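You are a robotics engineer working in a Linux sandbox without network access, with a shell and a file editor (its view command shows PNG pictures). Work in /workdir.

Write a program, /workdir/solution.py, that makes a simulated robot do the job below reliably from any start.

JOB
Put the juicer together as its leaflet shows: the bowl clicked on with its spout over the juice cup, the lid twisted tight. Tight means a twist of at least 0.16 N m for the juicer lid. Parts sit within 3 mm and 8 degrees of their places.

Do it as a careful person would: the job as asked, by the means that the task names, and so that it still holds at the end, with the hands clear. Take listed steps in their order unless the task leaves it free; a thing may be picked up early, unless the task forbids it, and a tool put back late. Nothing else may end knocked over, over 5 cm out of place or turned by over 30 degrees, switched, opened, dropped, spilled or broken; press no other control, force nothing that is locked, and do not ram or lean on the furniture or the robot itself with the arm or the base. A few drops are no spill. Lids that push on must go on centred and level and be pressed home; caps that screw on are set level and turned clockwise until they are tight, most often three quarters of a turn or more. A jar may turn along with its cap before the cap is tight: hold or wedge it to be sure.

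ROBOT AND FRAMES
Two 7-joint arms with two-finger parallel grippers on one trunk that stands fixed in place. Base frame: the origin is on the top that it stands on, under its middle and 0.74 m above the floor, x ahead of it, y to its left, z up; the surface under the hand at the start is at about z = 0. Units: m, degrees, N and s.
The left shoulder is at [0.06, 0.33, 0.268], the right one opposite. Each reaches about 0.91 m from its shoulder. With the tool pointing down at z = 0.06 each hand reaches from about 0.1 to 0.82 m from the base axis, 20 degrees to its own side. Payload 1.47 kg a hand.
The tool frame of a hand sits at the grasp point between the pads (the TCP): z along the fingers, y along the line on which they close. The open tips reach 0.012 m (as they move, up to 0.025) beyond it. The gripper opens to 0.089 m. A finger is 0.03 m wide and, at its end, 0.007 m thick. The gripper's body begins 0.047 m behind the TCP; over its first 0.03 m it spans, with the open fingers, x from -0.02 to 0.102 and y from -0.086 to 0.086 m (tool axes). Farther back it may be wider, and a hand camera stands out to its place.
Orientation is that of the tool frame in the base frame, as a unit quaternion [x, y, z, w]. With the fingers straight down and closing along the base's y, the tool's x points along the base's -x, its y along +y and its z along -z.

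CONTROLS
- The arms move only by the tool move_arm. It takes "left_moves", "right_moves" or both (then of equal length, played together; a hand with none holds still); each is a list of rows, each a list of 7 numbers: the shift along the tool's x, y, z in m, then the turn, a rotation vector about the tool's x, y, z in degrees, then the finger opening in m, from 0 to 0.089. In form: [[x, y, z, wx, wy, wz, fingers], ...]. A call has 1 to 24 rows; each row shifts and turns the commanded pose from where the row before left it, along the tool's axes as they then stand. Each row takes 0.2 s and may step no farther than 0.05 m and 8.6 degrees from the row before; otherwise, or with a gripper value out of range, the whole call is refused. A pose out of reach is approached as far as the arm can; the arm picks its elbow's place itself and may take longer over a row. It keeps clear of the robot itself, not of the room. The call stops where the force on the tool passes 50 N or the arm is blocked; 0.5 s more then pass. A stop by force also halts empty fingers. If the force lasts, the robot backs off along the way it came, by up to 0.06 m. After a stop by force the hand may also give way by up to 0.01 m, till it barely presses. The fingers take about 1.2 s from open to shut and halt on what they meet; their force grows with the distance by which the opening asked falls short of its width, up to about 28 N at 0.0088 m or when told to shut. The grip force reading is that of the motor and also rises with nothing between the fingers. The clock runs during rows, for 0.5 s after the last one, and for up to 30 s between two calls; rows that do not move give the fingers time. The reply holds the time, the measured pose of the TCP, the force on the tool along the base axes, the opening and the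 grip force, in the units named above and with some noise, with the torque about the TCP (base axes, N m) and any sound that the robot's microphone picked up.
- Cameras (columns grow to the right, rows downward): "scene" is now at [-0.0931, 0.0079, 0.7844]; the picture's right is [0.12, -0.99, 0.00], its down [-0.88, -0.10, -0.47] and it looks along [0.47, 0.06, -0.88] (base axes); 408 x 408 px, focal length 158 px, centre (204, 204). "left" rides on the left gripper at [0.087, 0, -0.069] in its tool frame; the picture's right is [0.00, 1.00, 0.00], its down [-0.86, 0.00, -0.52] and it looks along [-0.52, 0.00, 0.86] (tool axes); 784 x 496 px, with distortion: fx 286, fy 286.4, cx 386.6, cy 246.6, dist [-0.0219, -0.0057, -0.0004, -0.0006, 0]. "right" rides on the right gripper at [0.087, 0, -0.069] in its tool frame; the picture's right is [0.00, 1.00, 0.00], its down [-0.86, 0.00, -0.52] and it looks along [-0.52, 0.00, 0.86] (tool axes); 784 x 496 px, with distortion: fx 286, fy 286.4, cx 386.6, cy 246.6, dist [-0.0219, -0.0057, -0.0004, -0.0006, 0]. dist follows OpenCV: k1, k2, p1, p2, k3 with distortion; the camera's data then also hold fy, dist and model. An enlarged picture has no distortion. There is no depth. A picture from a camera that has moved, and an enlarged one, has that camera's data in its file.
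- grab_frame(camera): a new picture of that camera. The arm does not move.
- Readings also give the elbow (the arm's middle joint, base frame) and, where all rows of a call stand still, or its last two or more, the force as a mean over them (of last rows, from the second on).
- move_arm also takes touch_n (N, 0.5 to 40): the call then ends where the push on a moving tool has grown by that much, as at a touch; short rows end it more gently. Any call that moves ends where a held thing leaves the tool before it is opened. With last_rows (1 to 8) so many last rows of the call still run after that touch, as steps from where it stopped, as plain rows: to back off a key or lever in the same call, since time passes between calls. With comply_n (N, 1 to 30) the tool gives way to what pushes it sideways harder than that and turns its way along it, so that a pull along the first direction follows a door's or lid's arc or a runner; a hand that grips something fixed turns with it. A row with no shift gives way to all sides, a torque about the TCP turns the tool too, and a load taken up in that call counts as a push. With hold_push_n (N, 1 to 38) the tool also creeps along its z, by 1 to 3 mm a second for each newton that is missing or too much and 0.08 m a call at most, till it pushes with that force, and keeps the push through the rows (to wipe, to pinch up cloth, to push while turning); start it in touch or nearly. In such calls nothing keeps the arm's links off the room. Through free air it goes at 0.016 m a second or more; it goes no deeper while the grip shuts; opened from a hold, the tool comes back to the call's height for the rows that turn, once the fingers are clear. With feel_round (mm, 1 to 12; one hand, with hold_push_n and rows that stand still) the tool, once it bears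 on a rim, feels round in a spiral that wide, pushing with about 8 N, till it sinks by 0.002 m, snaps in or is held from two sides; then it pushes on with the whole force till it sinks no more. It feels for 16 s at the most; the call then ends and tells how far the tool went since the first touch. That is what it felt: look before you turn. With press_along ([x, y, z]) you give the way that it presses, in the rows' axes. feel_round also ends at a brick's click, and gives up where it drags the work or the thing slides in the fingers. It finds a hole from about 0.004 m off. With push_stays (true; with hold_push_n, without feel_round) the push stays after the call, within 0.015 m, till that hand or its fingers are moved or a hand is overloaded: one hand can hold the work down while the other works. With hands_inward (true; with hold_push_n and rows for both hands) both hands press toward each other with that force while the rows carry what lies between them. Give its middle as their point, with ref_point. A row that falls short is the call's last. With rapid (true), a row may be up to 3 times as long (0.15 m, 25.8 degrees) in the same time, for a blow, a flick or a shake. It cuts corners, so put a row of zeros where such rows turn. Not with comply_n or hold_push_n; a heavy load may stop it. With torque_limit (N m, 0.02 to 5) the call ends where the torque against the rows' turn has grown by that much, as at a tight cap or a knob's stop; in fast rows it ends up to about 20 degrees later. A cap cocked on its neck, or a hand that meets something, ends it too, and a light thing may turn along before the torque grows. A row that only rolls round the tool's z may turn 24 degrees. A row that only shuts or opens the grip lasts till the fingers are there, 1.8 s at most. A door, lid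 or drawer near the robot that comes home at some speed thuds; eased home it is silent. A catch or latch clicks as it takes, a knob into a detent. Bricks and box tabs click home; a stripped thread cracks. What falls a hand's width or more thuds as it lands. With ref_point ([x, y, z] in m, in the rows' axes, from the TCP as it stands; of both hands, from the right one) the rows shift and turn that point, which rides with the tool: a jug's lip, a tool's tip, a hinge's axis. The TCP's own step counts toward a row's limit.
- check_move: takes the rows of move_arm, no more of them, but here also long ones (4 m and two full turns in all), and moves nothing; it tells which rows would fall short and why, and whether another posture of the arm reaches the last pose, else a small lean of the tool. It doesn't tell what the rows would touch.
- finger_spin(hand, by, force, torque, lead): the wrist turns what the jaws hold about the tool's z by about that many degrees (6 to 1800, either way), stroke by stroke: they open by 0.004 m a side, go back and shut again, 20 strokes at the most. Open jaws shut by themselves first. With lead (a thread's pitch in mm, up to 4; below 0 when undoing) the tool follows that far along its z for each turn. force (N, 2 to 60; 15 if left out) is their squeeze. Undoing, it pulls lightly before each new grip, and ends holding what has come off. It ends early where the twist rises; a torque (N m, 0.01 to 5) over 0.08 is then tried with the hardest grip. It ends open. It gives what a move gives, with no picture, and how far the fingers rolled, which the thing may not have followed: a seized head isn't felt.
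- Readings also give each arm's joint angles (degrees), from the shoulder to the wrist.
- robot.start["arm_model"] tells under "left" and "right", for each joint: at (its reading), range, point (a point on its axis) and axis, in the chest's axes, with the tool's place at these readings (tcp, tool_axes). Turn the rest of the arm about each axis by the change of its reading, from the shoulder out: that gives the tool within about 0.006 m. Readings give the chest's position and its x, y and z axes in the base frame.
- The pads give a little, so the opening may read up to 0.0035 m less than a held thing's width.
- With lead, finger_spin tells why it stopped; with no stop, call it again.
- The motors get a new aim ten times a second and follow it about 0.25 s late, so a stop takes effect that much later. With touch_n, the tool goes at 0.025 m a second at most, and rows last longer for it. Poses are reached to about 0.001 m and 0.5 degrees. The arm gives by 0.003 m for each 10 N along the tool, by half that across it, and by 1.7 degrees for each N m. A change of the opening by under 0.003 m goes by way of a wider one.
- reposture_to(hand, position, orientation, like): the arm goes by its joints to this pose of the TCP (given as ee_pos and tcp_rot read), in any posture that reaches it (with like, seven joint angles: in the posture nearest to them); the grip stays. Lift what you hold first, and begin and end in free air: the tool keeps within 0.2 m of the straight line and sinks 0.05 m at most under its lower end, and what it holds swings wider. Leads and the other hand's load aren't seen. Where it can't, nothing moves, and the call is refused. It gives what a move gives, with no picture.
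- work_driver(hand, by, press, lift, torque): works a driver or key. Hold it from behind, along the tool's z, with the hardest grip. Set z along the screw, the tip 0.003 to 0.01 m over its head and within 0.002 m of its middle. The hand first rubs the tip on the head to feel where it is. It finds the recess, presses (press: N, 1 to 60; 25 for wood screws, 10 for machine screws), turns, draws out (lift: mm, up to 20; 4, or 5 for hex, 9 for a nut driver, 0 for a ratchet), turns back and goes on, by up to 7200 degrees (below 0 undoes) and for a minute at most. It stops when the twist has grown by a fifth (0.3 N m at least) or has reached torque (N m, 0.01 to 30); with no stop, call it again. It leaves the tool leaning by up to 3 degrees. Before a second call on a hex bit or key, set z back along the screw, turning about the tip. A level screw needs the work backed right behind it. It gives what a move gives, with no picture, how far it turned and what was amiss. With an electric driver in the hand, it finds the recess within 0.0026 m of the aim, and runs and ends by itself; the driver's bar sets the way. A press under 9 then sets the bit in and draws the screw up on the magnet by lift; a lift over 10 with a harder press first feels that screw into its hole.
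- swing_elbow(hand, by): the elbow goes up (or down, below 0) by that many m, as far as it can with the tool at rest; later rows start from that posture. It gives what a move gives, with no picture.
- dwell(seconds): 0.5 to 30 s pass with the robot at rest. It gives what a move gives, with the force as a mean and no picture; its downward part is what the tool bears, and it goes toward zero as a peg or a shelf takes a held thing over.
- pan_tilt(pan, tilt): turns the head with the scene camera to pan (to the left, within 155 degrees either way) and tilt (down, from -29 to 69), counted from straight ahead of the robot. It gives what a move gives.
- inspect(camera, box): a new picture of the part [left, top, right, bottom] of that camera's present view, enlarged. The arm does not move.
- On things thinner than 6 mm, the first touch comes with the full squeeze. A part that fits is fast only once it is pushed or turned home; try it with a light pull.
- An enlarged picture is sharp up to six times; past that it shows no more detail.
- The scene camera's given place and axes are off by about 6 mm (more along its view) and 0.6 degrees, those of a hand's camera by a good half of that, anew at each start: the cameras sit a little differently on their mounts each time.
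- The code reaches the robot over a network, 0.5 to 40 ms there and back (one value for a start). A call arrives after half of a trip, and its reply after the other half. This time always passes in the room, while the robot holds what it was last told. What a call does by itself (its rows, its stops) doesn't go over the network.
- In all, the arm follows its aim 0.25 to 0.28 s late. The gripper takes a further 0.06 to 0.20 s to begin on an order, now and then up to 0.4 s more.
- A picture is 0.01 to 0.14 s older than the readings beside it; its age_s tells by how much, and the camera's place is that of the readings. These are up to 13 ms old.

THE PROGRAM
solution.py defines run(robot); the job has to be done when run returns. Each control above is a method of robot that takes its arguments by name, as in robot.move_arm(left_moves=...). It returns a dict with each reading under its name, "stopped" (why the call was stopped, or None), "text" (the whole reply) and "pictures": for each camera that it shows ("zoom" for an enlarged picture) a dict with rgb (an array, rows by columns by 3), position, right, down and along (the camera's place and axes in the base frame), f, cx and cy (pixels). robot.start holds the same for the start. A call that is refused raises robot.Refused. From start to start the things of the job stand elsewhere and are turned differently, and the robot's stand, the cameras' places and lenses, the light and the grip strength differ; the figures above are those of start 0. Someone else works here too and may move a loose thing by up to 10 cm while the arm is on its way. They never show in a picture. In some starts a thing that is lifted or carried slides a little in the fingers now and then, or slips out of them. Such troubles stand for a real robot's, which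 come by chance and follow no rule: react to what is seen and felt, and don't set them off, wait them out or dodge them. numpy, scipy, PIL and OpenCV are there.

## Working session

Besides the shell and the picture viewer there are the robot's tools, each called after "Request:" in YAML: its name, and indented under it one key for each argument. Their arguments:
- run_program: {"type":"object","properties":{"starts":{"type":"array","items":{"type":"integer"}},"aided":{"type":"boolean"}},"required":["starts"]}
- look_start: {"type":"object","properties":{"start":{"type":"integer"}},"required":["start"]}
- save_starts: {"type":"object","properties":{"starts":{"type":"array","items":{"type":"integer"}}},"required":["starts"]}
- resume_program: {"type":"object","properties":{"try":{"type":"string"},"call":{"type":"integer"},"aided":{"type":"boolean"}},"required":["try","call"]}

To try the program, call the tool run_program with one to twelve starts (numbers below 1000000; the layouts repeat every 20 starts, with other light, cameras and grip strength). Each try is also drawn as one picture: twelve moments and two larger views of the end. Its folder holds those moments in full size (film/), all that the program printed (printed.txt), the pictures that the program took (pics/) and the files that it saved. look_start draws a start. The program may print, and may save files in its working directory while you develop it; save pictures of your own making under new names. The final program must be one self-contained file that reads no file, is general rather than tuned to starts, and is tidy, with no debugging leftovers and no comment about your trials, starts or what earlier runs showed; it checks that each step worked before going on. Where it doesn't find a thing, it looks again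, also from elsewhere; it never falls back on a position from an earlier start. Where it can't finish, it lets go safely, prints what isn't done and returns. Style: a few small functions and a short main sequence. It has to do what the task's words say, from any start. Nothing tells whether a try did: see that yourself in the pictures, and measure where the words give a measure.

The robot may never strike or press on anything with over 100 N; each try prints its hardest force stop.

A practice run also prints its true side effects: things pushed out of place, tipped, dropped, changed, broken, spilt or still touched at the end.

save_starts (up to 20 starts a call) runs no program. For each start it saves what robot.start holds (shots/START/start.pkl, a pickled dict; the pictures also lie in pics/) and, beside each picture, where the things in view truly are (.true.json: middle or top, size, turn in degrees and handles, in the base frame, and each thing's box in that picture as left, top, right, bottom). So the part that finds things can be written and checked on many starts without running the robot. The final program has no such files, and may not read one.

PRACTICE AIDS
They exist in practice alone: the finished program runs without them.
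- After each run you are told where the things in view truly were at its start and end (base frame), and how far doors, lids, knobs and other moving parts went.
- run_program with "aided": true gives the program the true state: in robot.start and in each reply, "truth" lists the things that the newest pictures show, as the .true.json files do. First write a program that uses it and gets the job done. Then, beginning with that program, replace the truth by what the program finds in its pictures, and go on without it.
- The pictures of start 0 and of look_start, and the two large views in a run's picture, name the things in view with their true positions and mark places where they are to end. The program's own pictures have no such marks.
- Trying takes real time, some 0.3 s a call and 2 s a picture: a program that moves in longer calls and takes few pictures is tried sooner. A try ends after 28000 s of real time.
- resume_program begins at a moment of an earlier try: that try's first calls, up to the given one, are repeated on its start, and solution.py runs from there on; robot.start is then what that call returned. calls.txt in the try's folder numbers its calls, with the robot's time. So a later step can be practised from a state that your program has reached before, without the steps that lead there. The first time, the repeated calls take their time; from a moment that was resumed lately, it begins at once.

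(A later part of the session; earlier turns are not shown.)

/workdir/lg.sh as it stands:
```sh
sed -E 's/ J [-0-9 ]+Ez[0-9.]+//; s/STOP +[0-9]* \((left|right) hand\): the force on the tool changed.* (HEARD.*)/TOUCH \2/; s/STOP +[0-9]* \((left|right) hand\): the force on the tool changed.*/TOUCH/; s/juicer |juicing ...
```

```bash
cd /workdir && cat src/e_arm.py
```

```text
# ---------------------------------------------------------------- keeping clear

SHOULDERS = {"left": np.array([0.06, 0.33, 0.268]), "right": np.array([0.06, -0.33, 0.268])}
ROBOT_POSTS = [(0.06, 0.33, 0.065, 1.0), (0.06, -0.33, 0.065, 1.0), (0.0, 0.0, 0.07, 1.0)]
UNSEEN_HEIGHT = 0.13    # taken for whatever stands beyond the outermost things


def tip_reach(opening):
    """How far the finger tips stand out beyond the TCP."""
    return np.interp(opening, [0, 0.02, 0.045, 0.06, 0.07, 0.08, 0.089],
                     [0.0245, 0.025, 0.0235, 0.021, 0.0185, 0.0155, 0.012])


def finger_points(opening, side):
    tip, pad = tip_reach(opening), opening / 2
    profile = [(pad, tip), (pad + 0.0065, tip), (pad + 0.013, tip - 0.01), (pad + 0.022, -0.018),
               (0.045 + 0.45 * opening, -0.04), (pad, tip - 0.04)]
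    return np.array([(x, side * y, z) for y, z in profile for x in (-0.015, 0, 0.015)])


def hand_points(opening):
    """Points on the outside of fingers, body, camera and wrist, in the tool frame."""
    body = grid([-0.03, 0, 0.035], [-0.053, 0, 0.053], [-0.047, -0.1])
    camera = grid([0.05, 0.07, 0.107], [-0.02, 0, 0.02], [-0.056, -0.1])
    box = grid([-0.058], [-0.02, 0, 0.02], [-0.083, -0.125])
    wrist = grid([-0.045, 0, 0.045], [-0.045, 0, 0.045], [-0.17, -0.25])
    return np.vstack([finger_points(opening, 1), finger_points(opening, -1), body, camera, box, wrist])


def posts(name, pose):
    """Rows (x, y, radius, top) of upright cylinders that cover a thing."""
    tilt = tilt_of(pose)
    rows = []
    for x, y, radius, top in SHAPES[name].bulk:
        for z in (top,) if tilt < 0.2 else (0.2 * top, 0.8 * top):
            place = apply(pose, np.array([[x, y, z]]))[0]
            rows.append((*place[:2], radius, place[2] + radius * np.sin(tilt) + (tilt >= 0.2) * 0.2 * top * abs(np.cos(tilt))))
    return rows


class Room:
    """What a hand has to keep clear of, as upright obstacles that each have a height."""

    def __init__(self, things, sides):
        self.posts = np.array(ROBOT_POSTS + [row for name, pose in things.items() for row in posts(name, pose)])
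        self.card, self.sides = things.get(LEAFLET, pose_of(x=2.0)), sides
        self.stairs = np.arange(8) / 8
        self.tops = np.r_[self.posts[:, 3], CARD_HEIGHT * (self.stairs + 1 / 8), UNSEEN_HEIGHT]

    def beside(self, points):
        """How far each point is beside each obstacle: the things, the leaflet's slope, the unseen sides."""
        x, y = points[..., :1], points[..., 1:2]
        things = np.hypot(x - self.posts[:, 0], y - self.posts[:, 1]) - self.posts[:, 2]
        on_card = apply(inv(self.card), points)
        card = np.maximum(CARD_FRONT + (CARD_RIDGE - CARD_FRONT) * self.stairs - on_card[..., :1],
                          abs(on_card[..., 1:2]) - CARD_SIDE - 0.005)
        return np.concatenate([things, card, np.minimum(y - self.sides[0], self.sides[1] - y)], -1)

    def before_wall(self, points):
        """For each set of points, how far it keeps from the wall that the leaflet stands at."""
        return CARD_BACK - apply(inv(self.card), points)[..., 0].max(-1)

    def clearance(self, points):
        """For each set of points, its least distance from the things; table and wall count fivefold."""
        return np.minimum(np.maximum(self.beside(points), points[..., 2:] - self.tops).min((-1, -2)),
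                          5 * np.minimum(points[..., 2].min(-1) - 0.006, self.before_wall(points)))

    def lowest(self, way, points, floor, margins):
        """For each pose at height 0, how far up it has to go to pass over all that comes within the margin."""
        points = apply(way, points)
        below = np.where(self.beside(points) < margins[:, None, None], self.tops + 0.026, floor).max(-1)
        return (np.maximum(below, floor) - points[..., 2]).max(-1)


# ---------------------------------------------------------------- the arms

CAMERA = pose_of(0.087, 0, -0.069) @ lean(-31.15 * DEG) @ spin(90 * DEG)
WRIST_RANGE, WRIST_LENGTH = 130 * DEG, 0.247
CRUISE_HEIGHT = 0.42
GIVE = 0.00012      # how far the hand yields for each N of a push from the side


def rows_along(way, opening):
    return [[*map(float, (*step[:3, 3], *turn_of(step) / DEG, opening))] for step in inv(way[:-1]) @ way[1:]]


def evenly(way, step):
    """Poses along a way that lie at most one step and 7 degrees apart."""
    turns = Rotation.from_matrix(way[:, :3, :3])
    sizes = np.maximum(gap(way[:-1], way[1:]) / step, (turns[:-1].inv() * turns[1:]).magnitude() / (7 * DEG))
    along = np.r_[0, np.cumsum(sizes + 1e-6)]
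    marks = np.linspace(0, along[-1], int(along[-1]) + 2)
    return pose_of(*(np.interp(marks, along, way[:, i, 3]) for i in range(3)), Slerp(along, turns)(marks).as_rotvec())


class Arm:
    """One arm with its gripper and camera."""

    def __init__(self, robot, side, sounds):
        self.robot, self.side, self.shoulder, self.sounds = robot, side, SHOULDERS[side], sounds
        self.reply = robot.start
        self.opening = min(0.089, self.read("grip_width"))
        self.aim, self.mount, self.gains = self.pose, np.zeros(6), white_balance(robot.start["pictures"][side])
        self.load = self.site = self.grip = None    # the part in the hand, where it is held, the tool in its frame

    def call(self, control, **arguments):
        reply = getattr(self.robot, control)(**arguments)
        self.sounds.append(str(reply.get("heard")))
        return reply

    def read(self, name):
        return self.reply[f"{self.side}_{name}"]

    @property
    def pose(self):
        return pose_of(*self.read("ee_pos"), Rotation.from_quat(self.read("tcp_rot")).as_rotvec())

    @property
    def load_pose(self):
        return self.pose @ inv(self.grip)

    @property
    def points(self):
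        """Points on the outside of the hand and of what it holds, in the tool frame."""
        load = [apply(inv(self.grip), hull(self.load))] if self.load else []
        return np.vstack([hand_points(max(self.opening, self.read("grip_width"))), *load])

    @property
    def floor(self):
        """How high to keep over the table: a load low, but over the trays' rims even if it slides to the finger tips."""
        return max(0.028, 0.014 + min(self.site.z, SHAPES[self.load].height - self.site.z)) if self.load else UNSEEN_HEIGHT

    def forearm(self, poses):
        """For each tool pose, points under the forearm near the wrist."""
        roots = backed(poses, WRIST_LENGTH)[:, None, :3, 3]
        sag = 0.04 + 0.1 * np.sin(tilt_of(poses))
        points = roots + np.array([[0.05], [0.2]]) * (self.shoulder - roots) - np.outer(sag, [0, 0, 1])[:, None]
        return (points[:, None] + grid(*[[-0.03, 0.03]] * 2, [0])[:, None]).reshape(len(poses), -1, 3)

    def holds(self, slack=0.008):
        return 0.4 * self.site.width < self.read("grip_width") < self.site.width + slack

    def wrist(self, poses):
        """The wrist's turn from the middle of its range, where the camera points away from the shoulder."""
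        out = poses[..., :2, 3] - self.shoulder[:2]
        return wrap(yaw_of(poses @ DOWN) - np.arctan2(out[..., 1], out[..., 0]) - np.pi)

    def reaches(self, poses):
        root = backed(poses, WRIST_LENGTH)[..., :3, 3] - self.shoulder
        out = np.hypot(root[..., 0], root[..., 1]) - 0.076
        stretch = np.hypot(out, root[..., 2])
        return ((out > 0.06) & (stretch > 0.125 + 0.1 * np.sin(tilt_of(poses)) ** 2) & (stretch < 0.62)
                & (abs(self.wrist(poses)) < WRIST_RANGE) & (tilt_of(poses) > 110 * DEG))

    def confirms(self, *goals):
        """Asks the robot whether the arm gets to these poses, one after the other."""
        way = [self.pose]
        for goal in goals:
            between = self.sweep(way[-1], goal, (0, 0))[7::8]
            between[:, 2, 3] = np.linspace(way[-1][2, 3], goal[2, 3], len(between) + 1)[1:]
            way += list(between)
        return "short" not in self.call("check_move", **{f"{self.side}_moves": rows_along(np.array(way), 0.04)})["text"]

    def send(self, way, **options):
        """Runs one call along the way and keeps track of the commanded pose; tells why it stopped, or None."""
        self.reply = self.call("move_arm", **{f"{self.side}_moves": rows_along(way, self.opening)}, **options)
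        error = inv(way[-1]) @ self.pose
        shift, turn = error[:3, 3], turn_of(error)
        astray = self.reply["stopped"] or "hold_push_n" in options or np.linalg.norm([*shift, *0.1 * turn]) > 0.003
        self.aim = self.pose if astray else way[-1] @ pose_of(*0.3 * shift, 0.3 * turn)
        if self.load and not self.holds():
            name, self.load = self.load, None
            raise Mishap(f"the {name} has left the fingers")
        return self.reply["stopped"]

    def move(self, *way, step=0.04, **options):
        """Moves through the poses; tells why it stopped, or None."""
        stop = None
        while len(way) and not stop:
            way = evenly(np.array([self.aim, *way]), step)
            stop, way = self.send(way[:25], **options), way[25:]
        return stop

    def press(self, force, goal=None):
        """Bears straight down with this force, on the spot or on the way to a pose, yielding to a push from the side."""
        goal = pose_of(*GIVE * np.array(self.read("force")[:2])) @ (self.aim if goal is None else goal)
        way = evenly(np.array([self.aim, goal]), 0.01)
        way = np.array([*way, *[goal] * (4 * (len(way) < 3))])
        self.send(way, hold_push_n=force, press_along=[float(value) for value in -self.aim[2, :3]])

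    def fingers(self, opening):
        self.opening = opening
        self.send(np.array([self.aim] * 2))

    def let_go(self):
        """Opens the fingers a little, without flinging the part, and draws them back."""
        self.load = None
        for opening in (self.site.width + 0.006, self.site.width + 0.016):
            if opening > self.opening:
                self.fingers(min(opening, self.site.opening))
        self.move(backed(self.aim, 0.06), step=0.02)

    def lift_elbow(self):
        """Swings the elbow back up where it has drifted off to the side."""
        out, elbow = self.pose[:2, 3] - self.shoulder[:2], self.read("elbow") - self.shoulder
        if abs(out[0] * elbow[1] - out[1] * elbow[0]) > 0.08 * np.linalg.norm(out) and self.pose[2, 2] < -0.9:
            with suppress(self.robot.Refused):
                self.reply = self.call("swing_elbow", hand=self.side, by=0.3)

    def sweep(self, start, goal, bends):
        """Poses at height 0 from start to goal, bent sideways, round the shoulder and within the wrist's range."""
        ends = np.array([start, goal])
        out = ends[:, :2, 3] - self.shoulder[:2]
        wrists = self.wrist(ends)
        leans = [turn_of(end) for end in inv(spin(yaw_of(ends @ DOWN)) @ DOWN) @ ends]
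        ahead, t = out[1] - out[0], np.linspace(0, 1, 40)[:, None]
        at = out[0] + t * ahead + (bends[0] * np.sin(np.pi * t) + bends[1] * np.sin(2 * np.pi * t)) * ahead[::-1] * [-1, 1]
        at *= np.maximum(1, min(0.22, *np.linalg.norm(out, axis=1)) / np.linalg.norm(at, axis=1, keepdims=True))
        yaws = np.arctan2(at[:, 1], at[:, 0]) + np.pi + np.linspace(*wrists, len(t))
        return pose_of(*(at + self.shoulder[:2]).T) @ spin(yaws) @ DOWN @ pose_of(turn=np.linspace(*leans, len(t)))

    def route(self, goal, room, bends):
        """A way to the goal that is no higher than it has to be with a load, and well up without one."""
        way, points = self.sweep(self.pose, goal, bends), self.points
        gone = np.r_[0, np.cumsum(gap(way[:-1], way[1:]))]
        margins = np.minimum(0.02, 0.004 + 0.3 * np.minimum(gone, gone[-1] - gone))
        way[:, 0, 3] -= np.maximum(0, margins - room.before_wall(apply(way, points)))
        heights = maximum_filter1d(room.lowest(way, points, self.floor, margins), 3)
        if not self.load:
            heights = np.maximum(heights, np.linspace(self.pose[2, 3], goal[2, 3], len(way)))
        heights = np.minimum(heights, CRUISE_HEIGHT)
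        heights[:2], heights[-3:] = np.maximum(heights[:2], self.pose[2, 3]), np.maximum(heights[-3:], goal[2, 3])
        way[:, 2, 3] = heights
        drop = apply(way, points)[..., 2].min(-1)
        return way, (drop[1:] * np.diff(gone)).sum() + 0.03 * abs(np.diff(heights)).sum() + 0.01 * (~self.reaches(way)).sum()

    def travel(self, goal, room):
        """Goes to the goal past all things."""
        bends = grid(span(0.4, 0.1), span(0.1, 0.1)) if self.load else [(0, 0)]
        way, _ = min((self.route(goal, room, bend) for bend in bends), key=lambda route: route[1])
        step = 0.025 if self.load else 0.04
        stop = (gap(self.pose, way[0]) > 0.005 and self.move(way[0], step=step)) or self.move(*way[1:], step=step)
        if not stop:
            self.lift_elbow()
            care = {"touch_n": 6} if room.clearance(apply(goal, self.points)) < 0.004 else {}
            stop = gap(self.pose, goal) > 0.004 and self.move(goal, step=step, **care)
        if stop or gap(self.pose, goal) > 0.012:
            raise Mishap(f"the {self.side} hand did not get through")

    def look(self, points, margin=0.0):
        """An enlarged picture of these points, in which the fingers count as hiding what lies behind them."""
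        seen = (apply(inv(self.pose @ CAMERA), points)[:, None] + grid(*[[-margin, margin]] * 2, [0])).reshape(-1, 3)
        pixels = np.array([386.6, 246.6]) + 286 * seen[:, :2] / np.maximum(seen[:, 2:], 0.02)
        size = np.array([784, 496])
        low, high = np.clip(pixels.min(0), 0, size), np.clip(pixels.max(0), 0, size)
        extent = size * np.clip(((high - low) / size).max(), 1 / 6, 1)
        corner = np.clip((low + high - extent) / 2, 0, size - extent)
        return self.picture([int(value) for value in (*corner, *corner + extent)])

    def picture(self, box):
        view = View(self.call("inspect", camera=self.side, box=box)["pictures"]["zoom"], self.gains, self.mount)
        for side in (1, -1):
            view.cover(apply(self.pose, finger_points(self.read("grip_width"), side)))
        return view
```

```bash
cd /workdir && sed -n 1,330p src/f_job.py
```

```text
# ---------------------------------------------------------------- where everything is

LOOKOUTS = [(0.43, 0.38, 8), (0.30, 0.2, 8), (0.33, 0.5, -10)]      # x, distance from the middle, lean in degrees
HOVER = 0.03                                                        # how far over the juicer's opening a part is brought


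class Scene:
    """Keeps track of the things with the cameras."""

    def __init__(self, robot):
        self.robot, self.sounds = robot, []
        self.arms = [Arm(robot, side, self.sounds) for side in SHOULDERS]
        self.things, self.mounted, self.hidden, self.flat_spots = {}, [], [], []
        self.sides, self.tight, self.uncalibrated, self.phantoms = (0.0, 0.0), False, [], []

    @property
    def clicked(self):
        """Whether the bowl has been heard to snap on, and not to pop off since."""
        heard = " ".join(self.sounds)
        return heard.rfind("snap") > heard.rfind("pop")

    def room(self, *without):
        return Room({name: pose for name, pose in self.things.items() if name not in without}, self.sides)

    def seat(self, name):
        return self.things[BASE] @ pose_of(*STEPS[name].seat)

    def is_sunk(self, name, pose):
        """Whether a part on the juicer is the sieve, so deep in the cage that the fingers cannot take it alone."""
        return name == SIEVE and pose[2, 3] < self.seat(name)[2, 3] + 0.012

    @property
    def guide(self):
        """The uppermost part that shows where the juicer's axis is."""
        return next((name for name in (LID, BOWL) if name in self.mounted), BASE)

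    def place(self, name, pose):
        """Notes where a thing is; the juicer goes with its guide."""
        if name == self.guide:
            heading = yaw_of(self.things[BASE] if name == LID else pose)
            self.things[BASE] = pose_of(*(pose @ pose_of(z=SHAPES[name].height))[:2, 3]) @ spin(heading)
            self.things.update({part: self.seat(part) for part in self.mounted})
        else:
            self.things[name] = pose
        for _, y, radius, _ in posts(name, pose):
            self.sides = min(self.sides[0], y - radius - 0.04), max(self.sides[1], y + radius + 0.04)

    def park(self, arm, lookout=LOOKOUTS[0]):
        x, aside, angle = lookout
        goal = pose_of(x, 0.08 + aside * np.sign(arm.shoulder[1]), CRUISE_HEIGHT) @ spin(np.pi) @ DOWN @ lean(angle * DEG)
        if gap(arm.pose, goal) > 0.02:
            arm.travel(goal, self.room())

    def other(self, arm):
        return next(other for other in self.arms if other is not arm)

    def make_way(self, arm):
        self.park(self.other(arm))

    def overview(self, lookout):
        """Pictures of the table from the head and from both hands, which stay at the lookout."""
        for arm in self.arms:
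            self.park(arm)
            arm.fingers(0.089)
        wide = self.robot.start["pictures"]["scene"]
        half = min(203, int(0.7 * wide["f"]))
        picture = self.robot.inspect(camera="scene", box=[204 - half] * 2 + [204 + half] * 2)["pictures"]["zoom"]
        views = [View(picture, white_balance(wide))]
        for arm in self.arms:
            views[0].cover(arm.shoulder + grid(*[[-0.06, 0.06]] * 2, [-0.26, 0.3]))
            with suppress(Mishap):
                self.park(arm, lookout)
            views.append(arm.picture([110, 0, 674, 357]))
        self.hidden = []
        return views

    def candidates(self, name, views, reach):
        """Poses and scores for a thing where it was (reach 0), within reach of there, or anywhere (reach None)."""
        known = self.things.get(name)
        if known is None and reach is not None:
            return []
        if name == LEAFLET:
            return [find_leaflet(views) if known is None else (known, 1.0)]
        if reach == 0:
            return [search_around(name, views, known, COARSE)]
        area = TABLE if reach is None else (known[:2, 3], (reach, reach))
        if name == self.guide:
            return [search(SHAPES[name], views, strewn(pose_of(z=STEPS[name].seat[2] if name in STEPS else 0), *area, 40000), FLAT)]
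        return search_table(name, views, area, COARSE)

    def examine(self, name, pose, settled):
        """A candidate's pose and score by enlarged pictures from both hands; other stances are tried unless it is settled."""
        views = [arm.look(apply(pose, hull(name)), 0.025) for arm in self.arms]
        for view, part in product(views, self.hidden):
            view.cover(apply(self.things[part], hull(part)), 0.005)
        finds = [search_around(name, views, pose, FINE)]
        if not settled:
            finds = search_table(name, views, (pivot(pose, SHAPES[name].height / 2)[:2, 3], (0.02, 0.02)), FINE)
        return max(finds, key=lambda find: find[1])

    def hide(self, name, views):
        """Keeps a thing, or the juicer with its guide, from being taken for another."""
        parts = [BASE, *self.mounted] if name == self.guide else [name]
        self.hidden += parts
        for view, part in product(views, parts):
            view.cover(apply(self.things[part], hull(part)), 0.005)

    def doubt(self, name):
        """Notes that a thing may only have seemed to be where it was found."""
        self.phantoms.append(pivot(self.things[name], SHAPES[name].height / 2))

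    def recognise(self, name, views, reach, least):
        """Notes where a thing is if it shows well enough; tells whether it did."""
        for pose, value in self.candidates(name, views, reach):
            if name != LEAFLET and value > 0.2 and (reach != 0 or value < SURE_SCORE):
                pose, value = self.examine(name, pose, reach == 0 or name == self.guide)
            value -= sum(0.07 for phantom in self.phantoms if gap(phantom, pivot(pose, SHAPES[name].height / 2)) < 0.03)
            if value > (0.3 if name == LEAFLET else least):
                break
        else:
            return False
        if reach != 0 or gap(pose, self.things[name]) > 0.008:
            self.place(name, pose)
            if name == BASE:
                self.uncalibrated = list(self.arms)
        self.hide(name, views)
        return True

    def survey(self, needed):
        """Finds the things anew, looking from other places too while a needed one is missing; gives the missing ones."""
        wanted = [self.guide if name == BASE else name for name in SEARCH_ORDER if name not in self.mounted]
        missing = [name for name in wanted if name in needed]
        for least, lookout in product((FAIR_SCORE, LEAST_SCORE), LOOKOUTS):
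            views, unseen = self.overview(lookout), wanted
            for reach in (0, 0.17):
                unseen = [name for name in unseen if not self.recognise(name, views, reach, least if name in missing else FAIR_SCORE)]
            for name in set(unseen) - set(missing):
                self.hide(name, views)
            missing = [name for name in unseen if name in missing and not self.recognise(name, views, None, least)]
            if not missing:
                break
        for arm in self.arms:
            self.park(arm)
        return missing

    def sight(self, arm, name):
        """Measures a loose thing from close by; gives the view and the pose."""
        known = self.things[name]
        shape = crown(name) if known[2, 3] > 0.09 else SHAPES[name]
        view = arm.look(apply(known, hull(name)), 0.02)
        pose, share = measure(name, shape, view, known, ASKEW)
        if name == BOWL:
            pose, share = measure(name, shape, view, headed(view, pose, np.pi), ASKEW)
        if tilt_of(pose) < 14 * DEG:
            level, level_share = measure(name, shape, view, raised(upright(pose), pose[2, 3]), STANDING)
            if level_share > share - 0.1:
                pose, share = level, max(share, level_share)
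        if share < LEAST_SHARE:
            self.doubt(name)
            raise Mishap(f"the {name} is not where it was")
        return view, right_way_round(shape, view, pose) if name in (CUP, CAGE) else pose

    def calibrate(self, arm):
        """Looks at the base from four sides, to learn where it is and how the hand's camera sits."""
        self.make_way(arm)
        out = self.things[BASE][:2, 3] - arm.shoulder[:2]
        sightings = []
        for wrist, height, aside in ((-100, 0.29, 0.07), (-35, 0.21, -0.04), (35, 0.29, -0.08), (100, 0.21, 0.04)):
            goals = (pose_of(*(arm.shoulder[:2] + np.outer(np.linspace(1, 0.7, 16), out)).T, height)
                     @ spin(np.arctan2(out[1], out[0]) + np.pi + wrist * DEG) @ DOWN @ pose_of(y=aside))
            with suppress(Mishap):
                arm.travel(goals[arm.reaches(goals).argmax()], self.room())
            sightings.append(self.sight(arm, BASE))
        mount, pose, share = calibrate(*zip(*sightings))
        if share < 0.55:
            raise Mishap("the views of the base do not agree")
        arm.mount = mount
        self.place(BASE, pose)

    def get_bearings(self):
        for arm in self.arms:
            arm.move(raised(arm.pose, 0.4 - arm.pose[2, 3]))
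        self.robot.pan_tilt(pan=8, tilt=55)
        missing = self.survey(SHAPES)
        if missing:
            raise Trouble(f"the {' and the '.join(missing)} cannot be found")
        self.flat_spots = [self.things[name][:2, 3] for name in STEPS]

    def measure_base(self):
        """Calibrates both hands on the base, where it has been found anew."""
        for _ in range(10):
            if not self.uncalibrated:
                return
            try:
                self.calibrate(self.uncalibrated[0])
                del self.uncalibrated[0]
            except Mishap:
                self.survey([BASE])
        raise Trouble("the base cannot be measured")

    def see_load(self, arm):
        """Measures how the part sits in the fingers, searching wider while it does not show clearly."""
        name, expected = arm.load, arm.load_pose
        pads = arm.pose @ pose_of(z=tip_reach(arm.site.width) - 0.008)
        pose, spread = expected, np.array(PINCHED if arm.site.wall else GRIPPED)
        for wide in (1, 2, 1, 3, 1):
            view = arm.look(apply(pose, hull(name)), 0.02 * wide)
            pose, share = measure(name, held(name), view, pose, wide * spread, pads, restarts=50)
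            if gap(inv(pose) @ pads, inv(expected) @ pads) > 0.035:
                pose = expected
            elif share > 0.62:
                arm.grip = inv(pose) @ arm.pose
                return
        raise Mishap(f"the {name} cannot be made out in the fingers")

    def see_juicer(self, view):
        """Measures the juicer's axis in a view; tells whether it showed."""
        name, known = self.guide, self.things[self.guide]
        pose, share = measure(name, SHAPES[name], view, known, GUIDING)
        if share > 0.4:
            self.place(name, aligned(pose, known))
        return share > 0.4

    def size_up(self, arm, hover):
        """Measures the juicer from beside it, where the load does not hide it, with the hand turned as it will be."""
        guide, load = self.things[self.guide], hover @ inv(arm.grip)
        over = pose_of(*(guide - load)[:2, 3], max(0.0, SHAPES[BASE].height + HOVER - load[2, 3])) @ hover
        goals = pose_of(*apply(spin(yaw_of(hover @ DOWN)), grid([0.045], [-0.1, 0.1], [0])).T) @ over
        merits = merit(arm, goals, arm.points, self.room(arm.load), 0.0) - 0.1 * gap(goals, guide)
        arm.travel(goals[merits.argmax()], self.room(arm.load))
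        view = arm.look(apply(guide, hull(self.guide)), 0.015)
        view.cover(apply(arm.load_pose, hull(arm.load)), 0.003)
        if not self.see_juicer(view):
            raise Mishap("the juicer is not where it was")

    def see_on_juicer(self, arm, name, anew):
        """Looks for a part in or on the juicer, from where the hand is or anew from right above; gives its pose, or None."""
        shape, seat = crown(name), self.seat(name)
        above = raised(seat, SHAPES[name].height + 0.07) @ TURNS @ DOWN
        if anew or gap(arm.pose, above[0]) > 0.06 or arm.pose[2, 3] < above[0, 2, 3] - 0.04:
            arm.travel(above[merit(arm, above, arm.points, self.room(), 0.0).argmax()], self.room())
        view = arm.look(apply(seat, hull(name)), 0.025)
        if name not in (CUP, BOWL, LID):
            self.see_juicer(view)
            seat = self.seat(name)
        pose, share = measure(name, shape, view, seat, SEATED, pivot(seat, shape.height))
        if share < (0.76 if name == PUSHER else LEAST_SHARE) or tint_score(shape, [view], pose[None], True)[0] < 0.25:
            return None
        if self.is_sunk(name, pose):
            return None if cage_is_empty(view, seat) else leaning_sieve(view, seat)
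        return pose


# ---------------------------------------------------------------- choosing grips and places

PRESSED = BOWL, LID, PUSHER


def grips(site):
    """Tool poses, in the part's frame, that put the pads on this site."""
    if site.leans == ENDWISE:
        yield from pose_of(z=site.z, turn=(np.pi / 2, 0, 0)) @ TURNS[::18] @ pose_of(z=0.008 - tip_reach(site.width))
    for angle in {sign * degrees * DEG for degrees in site.leans for sign in (1, -1)}:
        corner, inset = (0.015 * np.sin(2 * angle), 0) if site.wall else (0, 0.01 * abs(np.sin(angle)))
        for side in {site.wall, -site.wall}:
            yield pose_of(0, side, site.z) @ DOWN @ lean(angle) @ pose_of(corner, 0, inset - tip_reach(site.width))


def merit(arm, tools, points, room, headroom):
    """How good tool poses are: within reach, with these points clear of things, upright, and far from the wrist's stop."""
    merits = np.full(len(tools), -1.0)
    usable = arm.reaches(tools) & arm.reaches(raised(tools, headroom)) & arm.reaches(backed(tools, 0.06))
    if usable.any():
        tools = tools[usable]
        swept = np.hstack([apply(tools, points), apply(backed(tools, 0.07), points), arm.forearm(tools)])
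        merits[usable] = (np.minimum(room.clearance(swept), 0.03)
                          - 0.004 * (arm.wrist(tools) / WRIST_RANGE) ** 2 - 0.02 * gap(tools, pose_of(*arm.shoulder))
                          - 0.012 * np.arccos(np.minimum(1, -tools[:, 2, 2])))
    return merits


def has_slid(name, site, grip):
    """Whether a part that is held by its top has slid most of the way out of the fingers."""
    top, tips = SHAPES[name].height, (grip @ pose_of(z=tip_reach(site.width)))[2, 3]
    return site is STEPS[name].sites[0] and top - tips < (top - site.z) / 3


def best_seat(scene, arm, name, site, grip):
    """The merit of putting a part in with this grip, and its pose at the lowest point."""
    step = STEPS[name]
    poses = raised(scene.seat(name), step.rest - step.seat[2]) @ (TURNS[:1] if name == BOWL else TURNS)
    room = scene.room(name, *([] if name == BOWL else scene.mounted))
    merits = merit(arm, poses @ grip, hand_points(site.opening), room, step.top + HOVER - step.rest)
    if name == LID:
        merits += 0.01 * arm.wrist(poses @ grip)
    usable = site is step.sites[0] and grip[2, 2] < -np.cos(22 * DEG) and not has_slid(name, site, grip)
    return merits.max() if usable else -1.0, poses[merits.argmax()]


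def free_spots(scene, name):
    """Level places for a part: on the bare table before the leaflet, or where a part has stood."""
    bare = apply(scene.things[LEAFLET], grid(np.arange(-0.36, -0.14, 0.035), span(0.14, 0.035), [0]))[:, :2]
    spots = np.vstack([bare[bare[:, 0] > 0.17], scene.flat_spots])
    space = scene.room(name).beside(np.c_[spots, 0 * spots[:, 0]]).min(1) - np.hypot(*hull(name).T[:2]).max()
    return spots[space > min(0.025, space.max() - 0.005)]


def best_spot(scene, arm, name, site, grip, tilt):
    """The merit of setting a part down with this grip and this tilt of its axis, and its pose there."""
    rolls = resting(name, tilt)
    stance = rolls[(rolls @ grip)[:, 2, 2].argmin()]
    poses = (pose_of(*free_spots(scene, name).T)[:, None] @ TURNS[::2] @ stance).reshape(-1, 4, 4)
    near = arm.load_pose if has_slid(name, site, grip) else scene.seat(name)
    merits = merit(arm, poses @ grip, hand_points(site.opening), scene.room(name), 0.05) - 0.03 * gap(poses, near)
    return merits.max(), poses[merits.argmax()]


def table_tilts(name):
    """The tilts at which a part may be let go on the table: upright, so that it rights itself, or lying."""
    shape = SHAPES[name]
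    return 0.0, 0.35 * np.arctan2(min(ring[0] for ring in shape.rings if ring[0] > 0.015), shape.height / 2), shape.lying


def options(scene, name, failed):
    """For each arm and way to hold a part as it lies, the best grip: (merit, arm, site, grip)."""
    room = scene.room(name)
    for arm in scene.arms:
        for site in STEPS[name].sites:
            for grip in grips(site):
                tools = scene.things[name] @ TURNS @ grip
```

```bash
cd /workdir && sed -n 331,600p src/f_job.py; cat src/z_main.py
```

```text
                merits = merit(arm, tools, hand_points(site.opening), room, 0.05)
                for tool in failed:
                    merits -= 0.02 * (abs(tools - tool).max((1, 2)) < 0.3)
                if name == BOWL:
                    pinch = (TURNS @ grip)[:, :2, 3]
                    merits[pinch[:, 0] > 0.6 * np.linalg.norm(pinch, axis=1)] = -1.0
                every = name == BOWL and site is STEPS[name].sites[0]
                for index in range(len(TURNS)) if every else [merits.argmax()]:
                    if merits[index] > -0.035:
                        yield merits[index], arm, site, TURNS[index] @ grip


def plan(scene, name, failed):
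    """The arm, site and grip that bring a part furthest: into the juicer, else upright, else onto its side; or None."""
    picks = list(options(scene, name, failed))
    for tilt in (None, *table_tilts(name)):
        plans = []
        for pick, *choice in picks:
            put, pose = best_seat(scene, choice[0], name, *choice[1:]) if tilt is None else best_spot(scene, choice[0], name, *choice[1:], tilt)
            if put > -0.035:
                plans.append((min(pick, put) + 0.2 * (pick + put), choice, pose))
        for _, (arm, site, grip), pose in sorted(plans, key=lambda one: -one[0])[:12]:
            scene.make_way(arm)
            if arm.confirms(backed(scene.things[name] @ grip, 0.07), scene.things[name] @ grip, raised(pose, 0.03) @ grip):
                return arm, site, grip
    return None


# ---------------------------------------------------------------- handling the parts

def pick(scene, arm, name, site, grip):
    """Takes hold of a part, after a close look at it."""
    arm.opening, arm.site = site.opening, site
    known = scene.things[name]
    arm.travel(backed(known @ grip, 0.07), scene.room())
    _, pose = scene.sight(arm, name)
    scene.place(name, pose)
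    goal = pose @ grip
    if abs(pose - known)[:3].max() > 0.35 or merit(arm, goal[None], arm.points, scene.room(name), 0.05)[0] < -0.04:
        raise Mishap(f"the {name} lies otherwise than it seemed")
    if any(arm.move(backed(goal, back), step=0.008, touch_n=5) for back in (0.07, 0.035, 0)):
        raise Mishap(f"the fingers met something at the {name}")
    arm.fingers(0.0)
    if not arm.holds(0.004 if pose[2, 3] > 0.09 else 0.008):     # in the juicer, they may catch a neighbour's wall too
        raise Mishap(f"the fingers did not close on the {name}")
    arm.load, arm.grip = name, grip


def put_down(scene, arm):
    """Lowers the held part onto the table, upright if the grip allows it."""
    name = arm.load
    for tilt in table_tilts(name):
        value, pose = best_spot(scene, arm, name, arm.site, arm.grip, tilt)
        if value > -0.04:
            break
    else:
        raise Trouble(f"there is no place to set the {name} down")
    arm.travel(raised(pose, 0.03) @ arm.grip, scene.room(name))
    with suppress(Mishap):
        scene.see_load(arm)
    arm.move(raised(pose, 0.02) @ arm.grip)
    arm.move(raised(pose, -0.008) @ arm.grip, step=0.003, touch_n=3)


def rest_load(scene, arm):
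    """Sees to it that whatever the hand holds rests on something."""
    for _ in range(3):
        with suppress(Mishap):
            if arm.load and not is_seated(scene, arm.load, arm.load_pose):
                put_down(scene, arm)
            return


def lower(scene, arm):
    """Carries the held part over its seat and feels it in; tells whether it got all the way down."""
    name, step = arm.load, STEPS[arm.load]
    turn = pose_of(turn=turn_of(inv(scene.seat(name)) @ best_seat(scene, arm, name, arm.site, arm.grip)[1]))

    def aim(height, aside=(0, 0)):
        return pose_of(*aside, height - step.seat[2]) @ scene.seat(name) @ turn @ arm.grip

    scene.size_up(arm, aim(step.top + HOVER))
    arm.travel(aim(step.top + HOVER), scene.room(name))
    for height in (step.top + 0.008, step.gate + 0.005):
        scene.see_load(arm)
        if best_seat(scene, arm, name, arm.site, arm.grip)[0] < -0.04:
            raise Mishap(f"the {name} has slid in the fingers")
        if arm.move(aim(max(arm.load_pose[2, 3], step.top + 0.008)), aim(height), step=0.006, touch_n=4):
            return False
    through = max(step.gate - 0.007, step.rest + 0.002)
    for aside in RANDOM.normal(size=(4, 2)) * [[0], [0], [0.0007], [0.0007]]:
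        if not arm.move(aim(through, aside), step=0.0015, touch_n=2.5) or arm.load_pose[2, 3] < through + 0.003:
            break
        arm.move(aim(step.gate + 0.004, aside))
        if name == LID and not scene.clicked:       # the bowl came up with it, so it is on the thread
            return True
    else:
        return False
    if name != LID:
        arm.move(aim(step.rest + 0.002 if name in PRESSED else step.seat[2] - 0.008, aside), step=0.003, touch_n=4)
    return arm.load_pose[2, 3] < step.rest + 0.006


def click(scene, arm):
    """Bears down on the held part until the bowl is heard to snap on, easing it up and aside for each new push."""
    middle = arm.pose
    for turn in range(8):
        if turn and not scene.clicked:
            arm.move(pose_of(*0.0004 * turn * np.array([np.cos(2.4 * turn), np.sin(2.4 * turn)]), 0.009) @ middle, step=0.002)
            arm.press(4)
        if not scene.clicked:
            arm.press(10)
    return scene.clicked


def tighten(scene, arm):
    """Turns the lid clockwise, with a fresh grip where the wrist runs out, until the twist tells that it is tight."""
    turned, twists = 0, [0.0]
    while twists[-1] < 0.3 and min(twists[-6:]) < 0.19:
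        if turned > 270:
            arm.move(raised(arm.pose, 0.015), step=0.003, touch_n=2.5)
            raise Mishap("the lid does not get tight")
        if arm.wrist(arm.pose) < -WRIST_RANGE:
            arm.load = None
            arm.fingers(arm.site.opening)
            arm.move(*arm.load_pose @ TURNS[1:13] @ arm.grip)
            arm.fingers(0.0)
            arm.load = LID
        if not click(scene, arm) and turned > 20:
            raise Mishap("the bowl does not click")
        stroke = 12 if twists[-1] < 0.1 else 4
        arm.press(10, arm.load_pose @ spin(-stroke * DEG) @ arm.grip)
        turned += stroke
        twists.append(arm.read("wrist_torque")[2])
    scene.tight = True


def is_seated(scene, name, pose):
    """Whether a part is in its place; a bowl or lid that lies level and low is, even if the juicer has shifted a little."""
    middle = pose_of(z=SHAPES[name].height / 2)
    error = inv(scene.seat(name) @ middle) @ pose @ middle
    return (np.hypot(*error[:2, 3]) < {CUP: 0.0025, BOWL: 0.008, LID: 0.012}.get(name, 0.003) and abs(error[2, 3]) < 0.007
            and tilt_of(error) < 4.5 * DEG and (name != BOWL or abs(yaw_of(error)) < 5 * DEG))


def deliver(scene, arm):
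    """Puts the held part into the juicer."""
    name = arm.load
    if name == BOWL or not is_seated(scene, name, arm.load_pose):
        arm.move(raised(arm.pose, 0.02), step=0.02)
        scene.see_load(arm)
        if best_seat(scene, arm, name, arm.site, arm.grip)[0] < -0.04:
            raise Mishap(f"the {name} needs another grip")
        if not any(lower(scene, arm) for _ in range(4)):
            raise Mishap(f"the {name} does not go in")
    if name in PRESSED:
        arm.press(4)
        click(scene, arm)
    if name == LID:
        tighten(scene, arm)


def nudge(scene, arm, name, pose):
    """Helps a basket that hangs askew in the bowl into place with the shut fingers."""
    heading = np.arctan2(pose[1, 2], pose[0, 2])
    frame = pose_of(*scene.seat(name)[:3, 3]) @ spin(heading)
    if scene.is_sunk(name, pose):
        way = frame @ pose_of(np.array([0, 0, 0.017, 0]), 0, np.array([0.1, 0.038, 0.038, 0.038]))
    else:
        rim = apply(inv(frame) @ pose_of(*pose[:3, 3]) @ spin(heading) @ lean(tilt_of(pose)), np.array([[-0.044, 0, 0.076]]))[0]
        way = frame @ pose_of(rim[0], 0, np.array([rim[2] + 0.02, 0.076]))
    way = min((way @ spin(turn) @ DOWN @ pose_of(z=-tip_reach(0)) for turn in (0, np.pi)), key=lambda way: abs(arm.wrist(way[0])))
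    arm.opening = 0.0
    arm.travel(way[0], scene.room())
    for goal in way[1:]:
        arm.move(goal, step=0.005, touch_n=4)
    arm.opening = 0.03
    arm.move(way[0])


def check(scene, arm, name):
    """Looks at a part that was let go over the juicer, and nudges a basket home with either hand; gives its pose, or None."""
    for nudges_left in reversed(range(9)):
        pose = scene.see_on_juicer(arm, name, False)
        if pose is None:
            pose = scene.see_on_juicer(arm, name, True)
        if pose is None or name not in (CAGE, SIEVE) or is_seated(scene, name, pose) or tilt_of(pose) > 25 * DEG or not nudges_left:
            return pose
        if nudges_left % 3 == 0 and scene.other(arm).reaches(raised(scene.seat(name), 0.15) @ TURNS @ DOWN).any():
            arm = scene.other(arm)
            scene.make_way(arm)
        with suppress(Mishap):
            nudge(scene, arm, name, pose)


def attempt(scene, name, failed, arm, site, grip):
    """Tries once to take a part and put it in, notes where it was left and frees the hand."""
    failed.append(scene.things[name] @ grip)
    try:
        pick(scene, arm, name, site, grip)
        failed.clear()
        deliver(scene, arm)
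    except Mishap as mishap:
        print(f"{mishap}; trying again")
        rest_load(scene, arm)
    if not failed:
        scene.place(name, arm.load_pose if arm.load else upright(arm.load_pose))
    arm.let_go()


def mount(scene, name):
    """Brings one part into its place, wherever it stands or falls on the way."""
    failed, scene.phantoms = [], []
    for _ in range(12):
        scene.measure_base()
        choice = plan(scene, name, failed)
        if choice is None:
            print(f"no hand can take the {name} where it seems to lie; looking again")
            scene.doubt(name)
            scene.survey([name])
            continue
        attempt(scene, name, failed, *choice)
        arm = choice[0]
        pose = check(scene, arm, name) if gap(scene.things[name], scene.seat(name)) < 0.05 else None
        if pose is None:
            if not scene.survey([name]):
                continue
            pose = check(scene, arm, name)
        if pose is None:
            raise Trouble(f"the {name} cannot be found")
        if is_seated(scene, name, pose) and (scene.clicked or name not in PRESSED) and (scene.tight or name != LID):
            scene.mounted.append(name)
            scene.place(name, pose if name == scene.guide else scene.seat(name))
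            return
        if scene.is_sunk(name, pose):
            break
        scene.things[name] = pose
    raise Trouble(f"the {name} could not be put in")


def withdraw(scene):
    """Sets down whatever is still held and takes both hands clear."""
    for arm in scene.arms:
        with suppress(Mishap, Trouble):
            if arm.load:
                rest_load(scene, arm)
                arm.let_go()
            scene.park(arm)


def run(robot):
    scene = Scene(robot)
    try:
        scene.get_bearings()
        for name in STEPS:
            mount(scene, name)
            print(f"the {name} is in place")
    except (Trouble, Mishap, robot.Refused) as trouble:
        print(f"Not done: {', '.join(name for name in STEPS if name not in scene.mounted)}, as {trouble}")
    withdraw(scene)
```

```bash
cd /workdir && W=200 bash lg.sh runs/038_start85 | head -40; cat runs/038_start85/calls.txt | cut -c1-220 | head -20
```

```text
1 1s l  (407.5 372.5 399.1 y0 t0.2) F [-0.6, 0.4, -1.0] Tz 0.04 w88.9  
2 2s r  (390.6 -34.9 397.5 y0 t0.0) F [-0.4, 0.0, 0.2] Tz 0.01 w89.0  
4 6s l survey>overview>park>travel (414.6 400.6 406.0 y-58 t2.5) F [-0.2, 0.3, 0.1] Tz 0.01 w88.9  
5 7s l survey>overview>park>travel (414.6 400.6 406.0 y-58 t2.5) F [0.1, -0.5, -0.5] Tz 0.0 w88.9  
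6 8s l survey>overview>park>travel>lift_elbow (414.6 400.6 406.0 y-58 t2.5) F [-0.8, -0.3, 0.1] Tz 0.0 w88.9  
7 9s l survey>overview>park>travel (414.6 400.6 406.0 y-58 t2.5) F [0.3, 0.1, -0.6] Tz 0.01 w88.9  
PRINT Not done: cup, bowl, cage, sieve, auger, lid, pusher, as the left hand did not get through
8 9s l withdraw>park>travel (414.6 400.6 406.0 y-58 t2.5) F [0.5, 0.3, -0.5] Tz 0.01 w88.9  
9 10s l withdraw>park>travel>lift_elbow (414.6 400.6 406.0 y-58 t2.5) F [0.0, 0.1, -0.5] Tz 0.01 w88.9  
10 11s l withdraw>park>travel (414.6 400.6 406.0 y-58 t2.5) F [0.2, 0.3, 0.5] Tz 0.01 w88.9  
11 16s r withdraw>park>travel (426.6 -279.5 418.5 y-166 t7.3) F [1.5, 0.1, 0.6] Tz -0.05 w89.0  
12 17s r withdraw>park>travel (429.8 -299.4 421.1 y180 t8.0) F [0.2, -0.3, 0.4] Tz 0.03 w89.0  
END  cup 150.4/-5 t0 bowl 243.6/-101 t2 dy86 cage 369.0/-100 t0 ieve 431.4/-100 t0 uger 491.0/-100 t0  lid 246.7/-169 t0 sher 328.9/-183 t0
1 1.3 s move_arm
2 2.2 s move_arm
3 3.3 s pan_tilt
4 6.4 s move_arm
5 7.2 s move_arm
6 8.0 s swing_elbow
7 8.7 s move_arm
8 9.4 s move_arm
9 10.3 s swing_elbow
10 11.0 s move_arm
11 16.3 s move_arm
12 17.2 s move_arm
13 17.3 s grab_frame
14 17.3 s grab_frame
15 17.3 s grab_frame
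```

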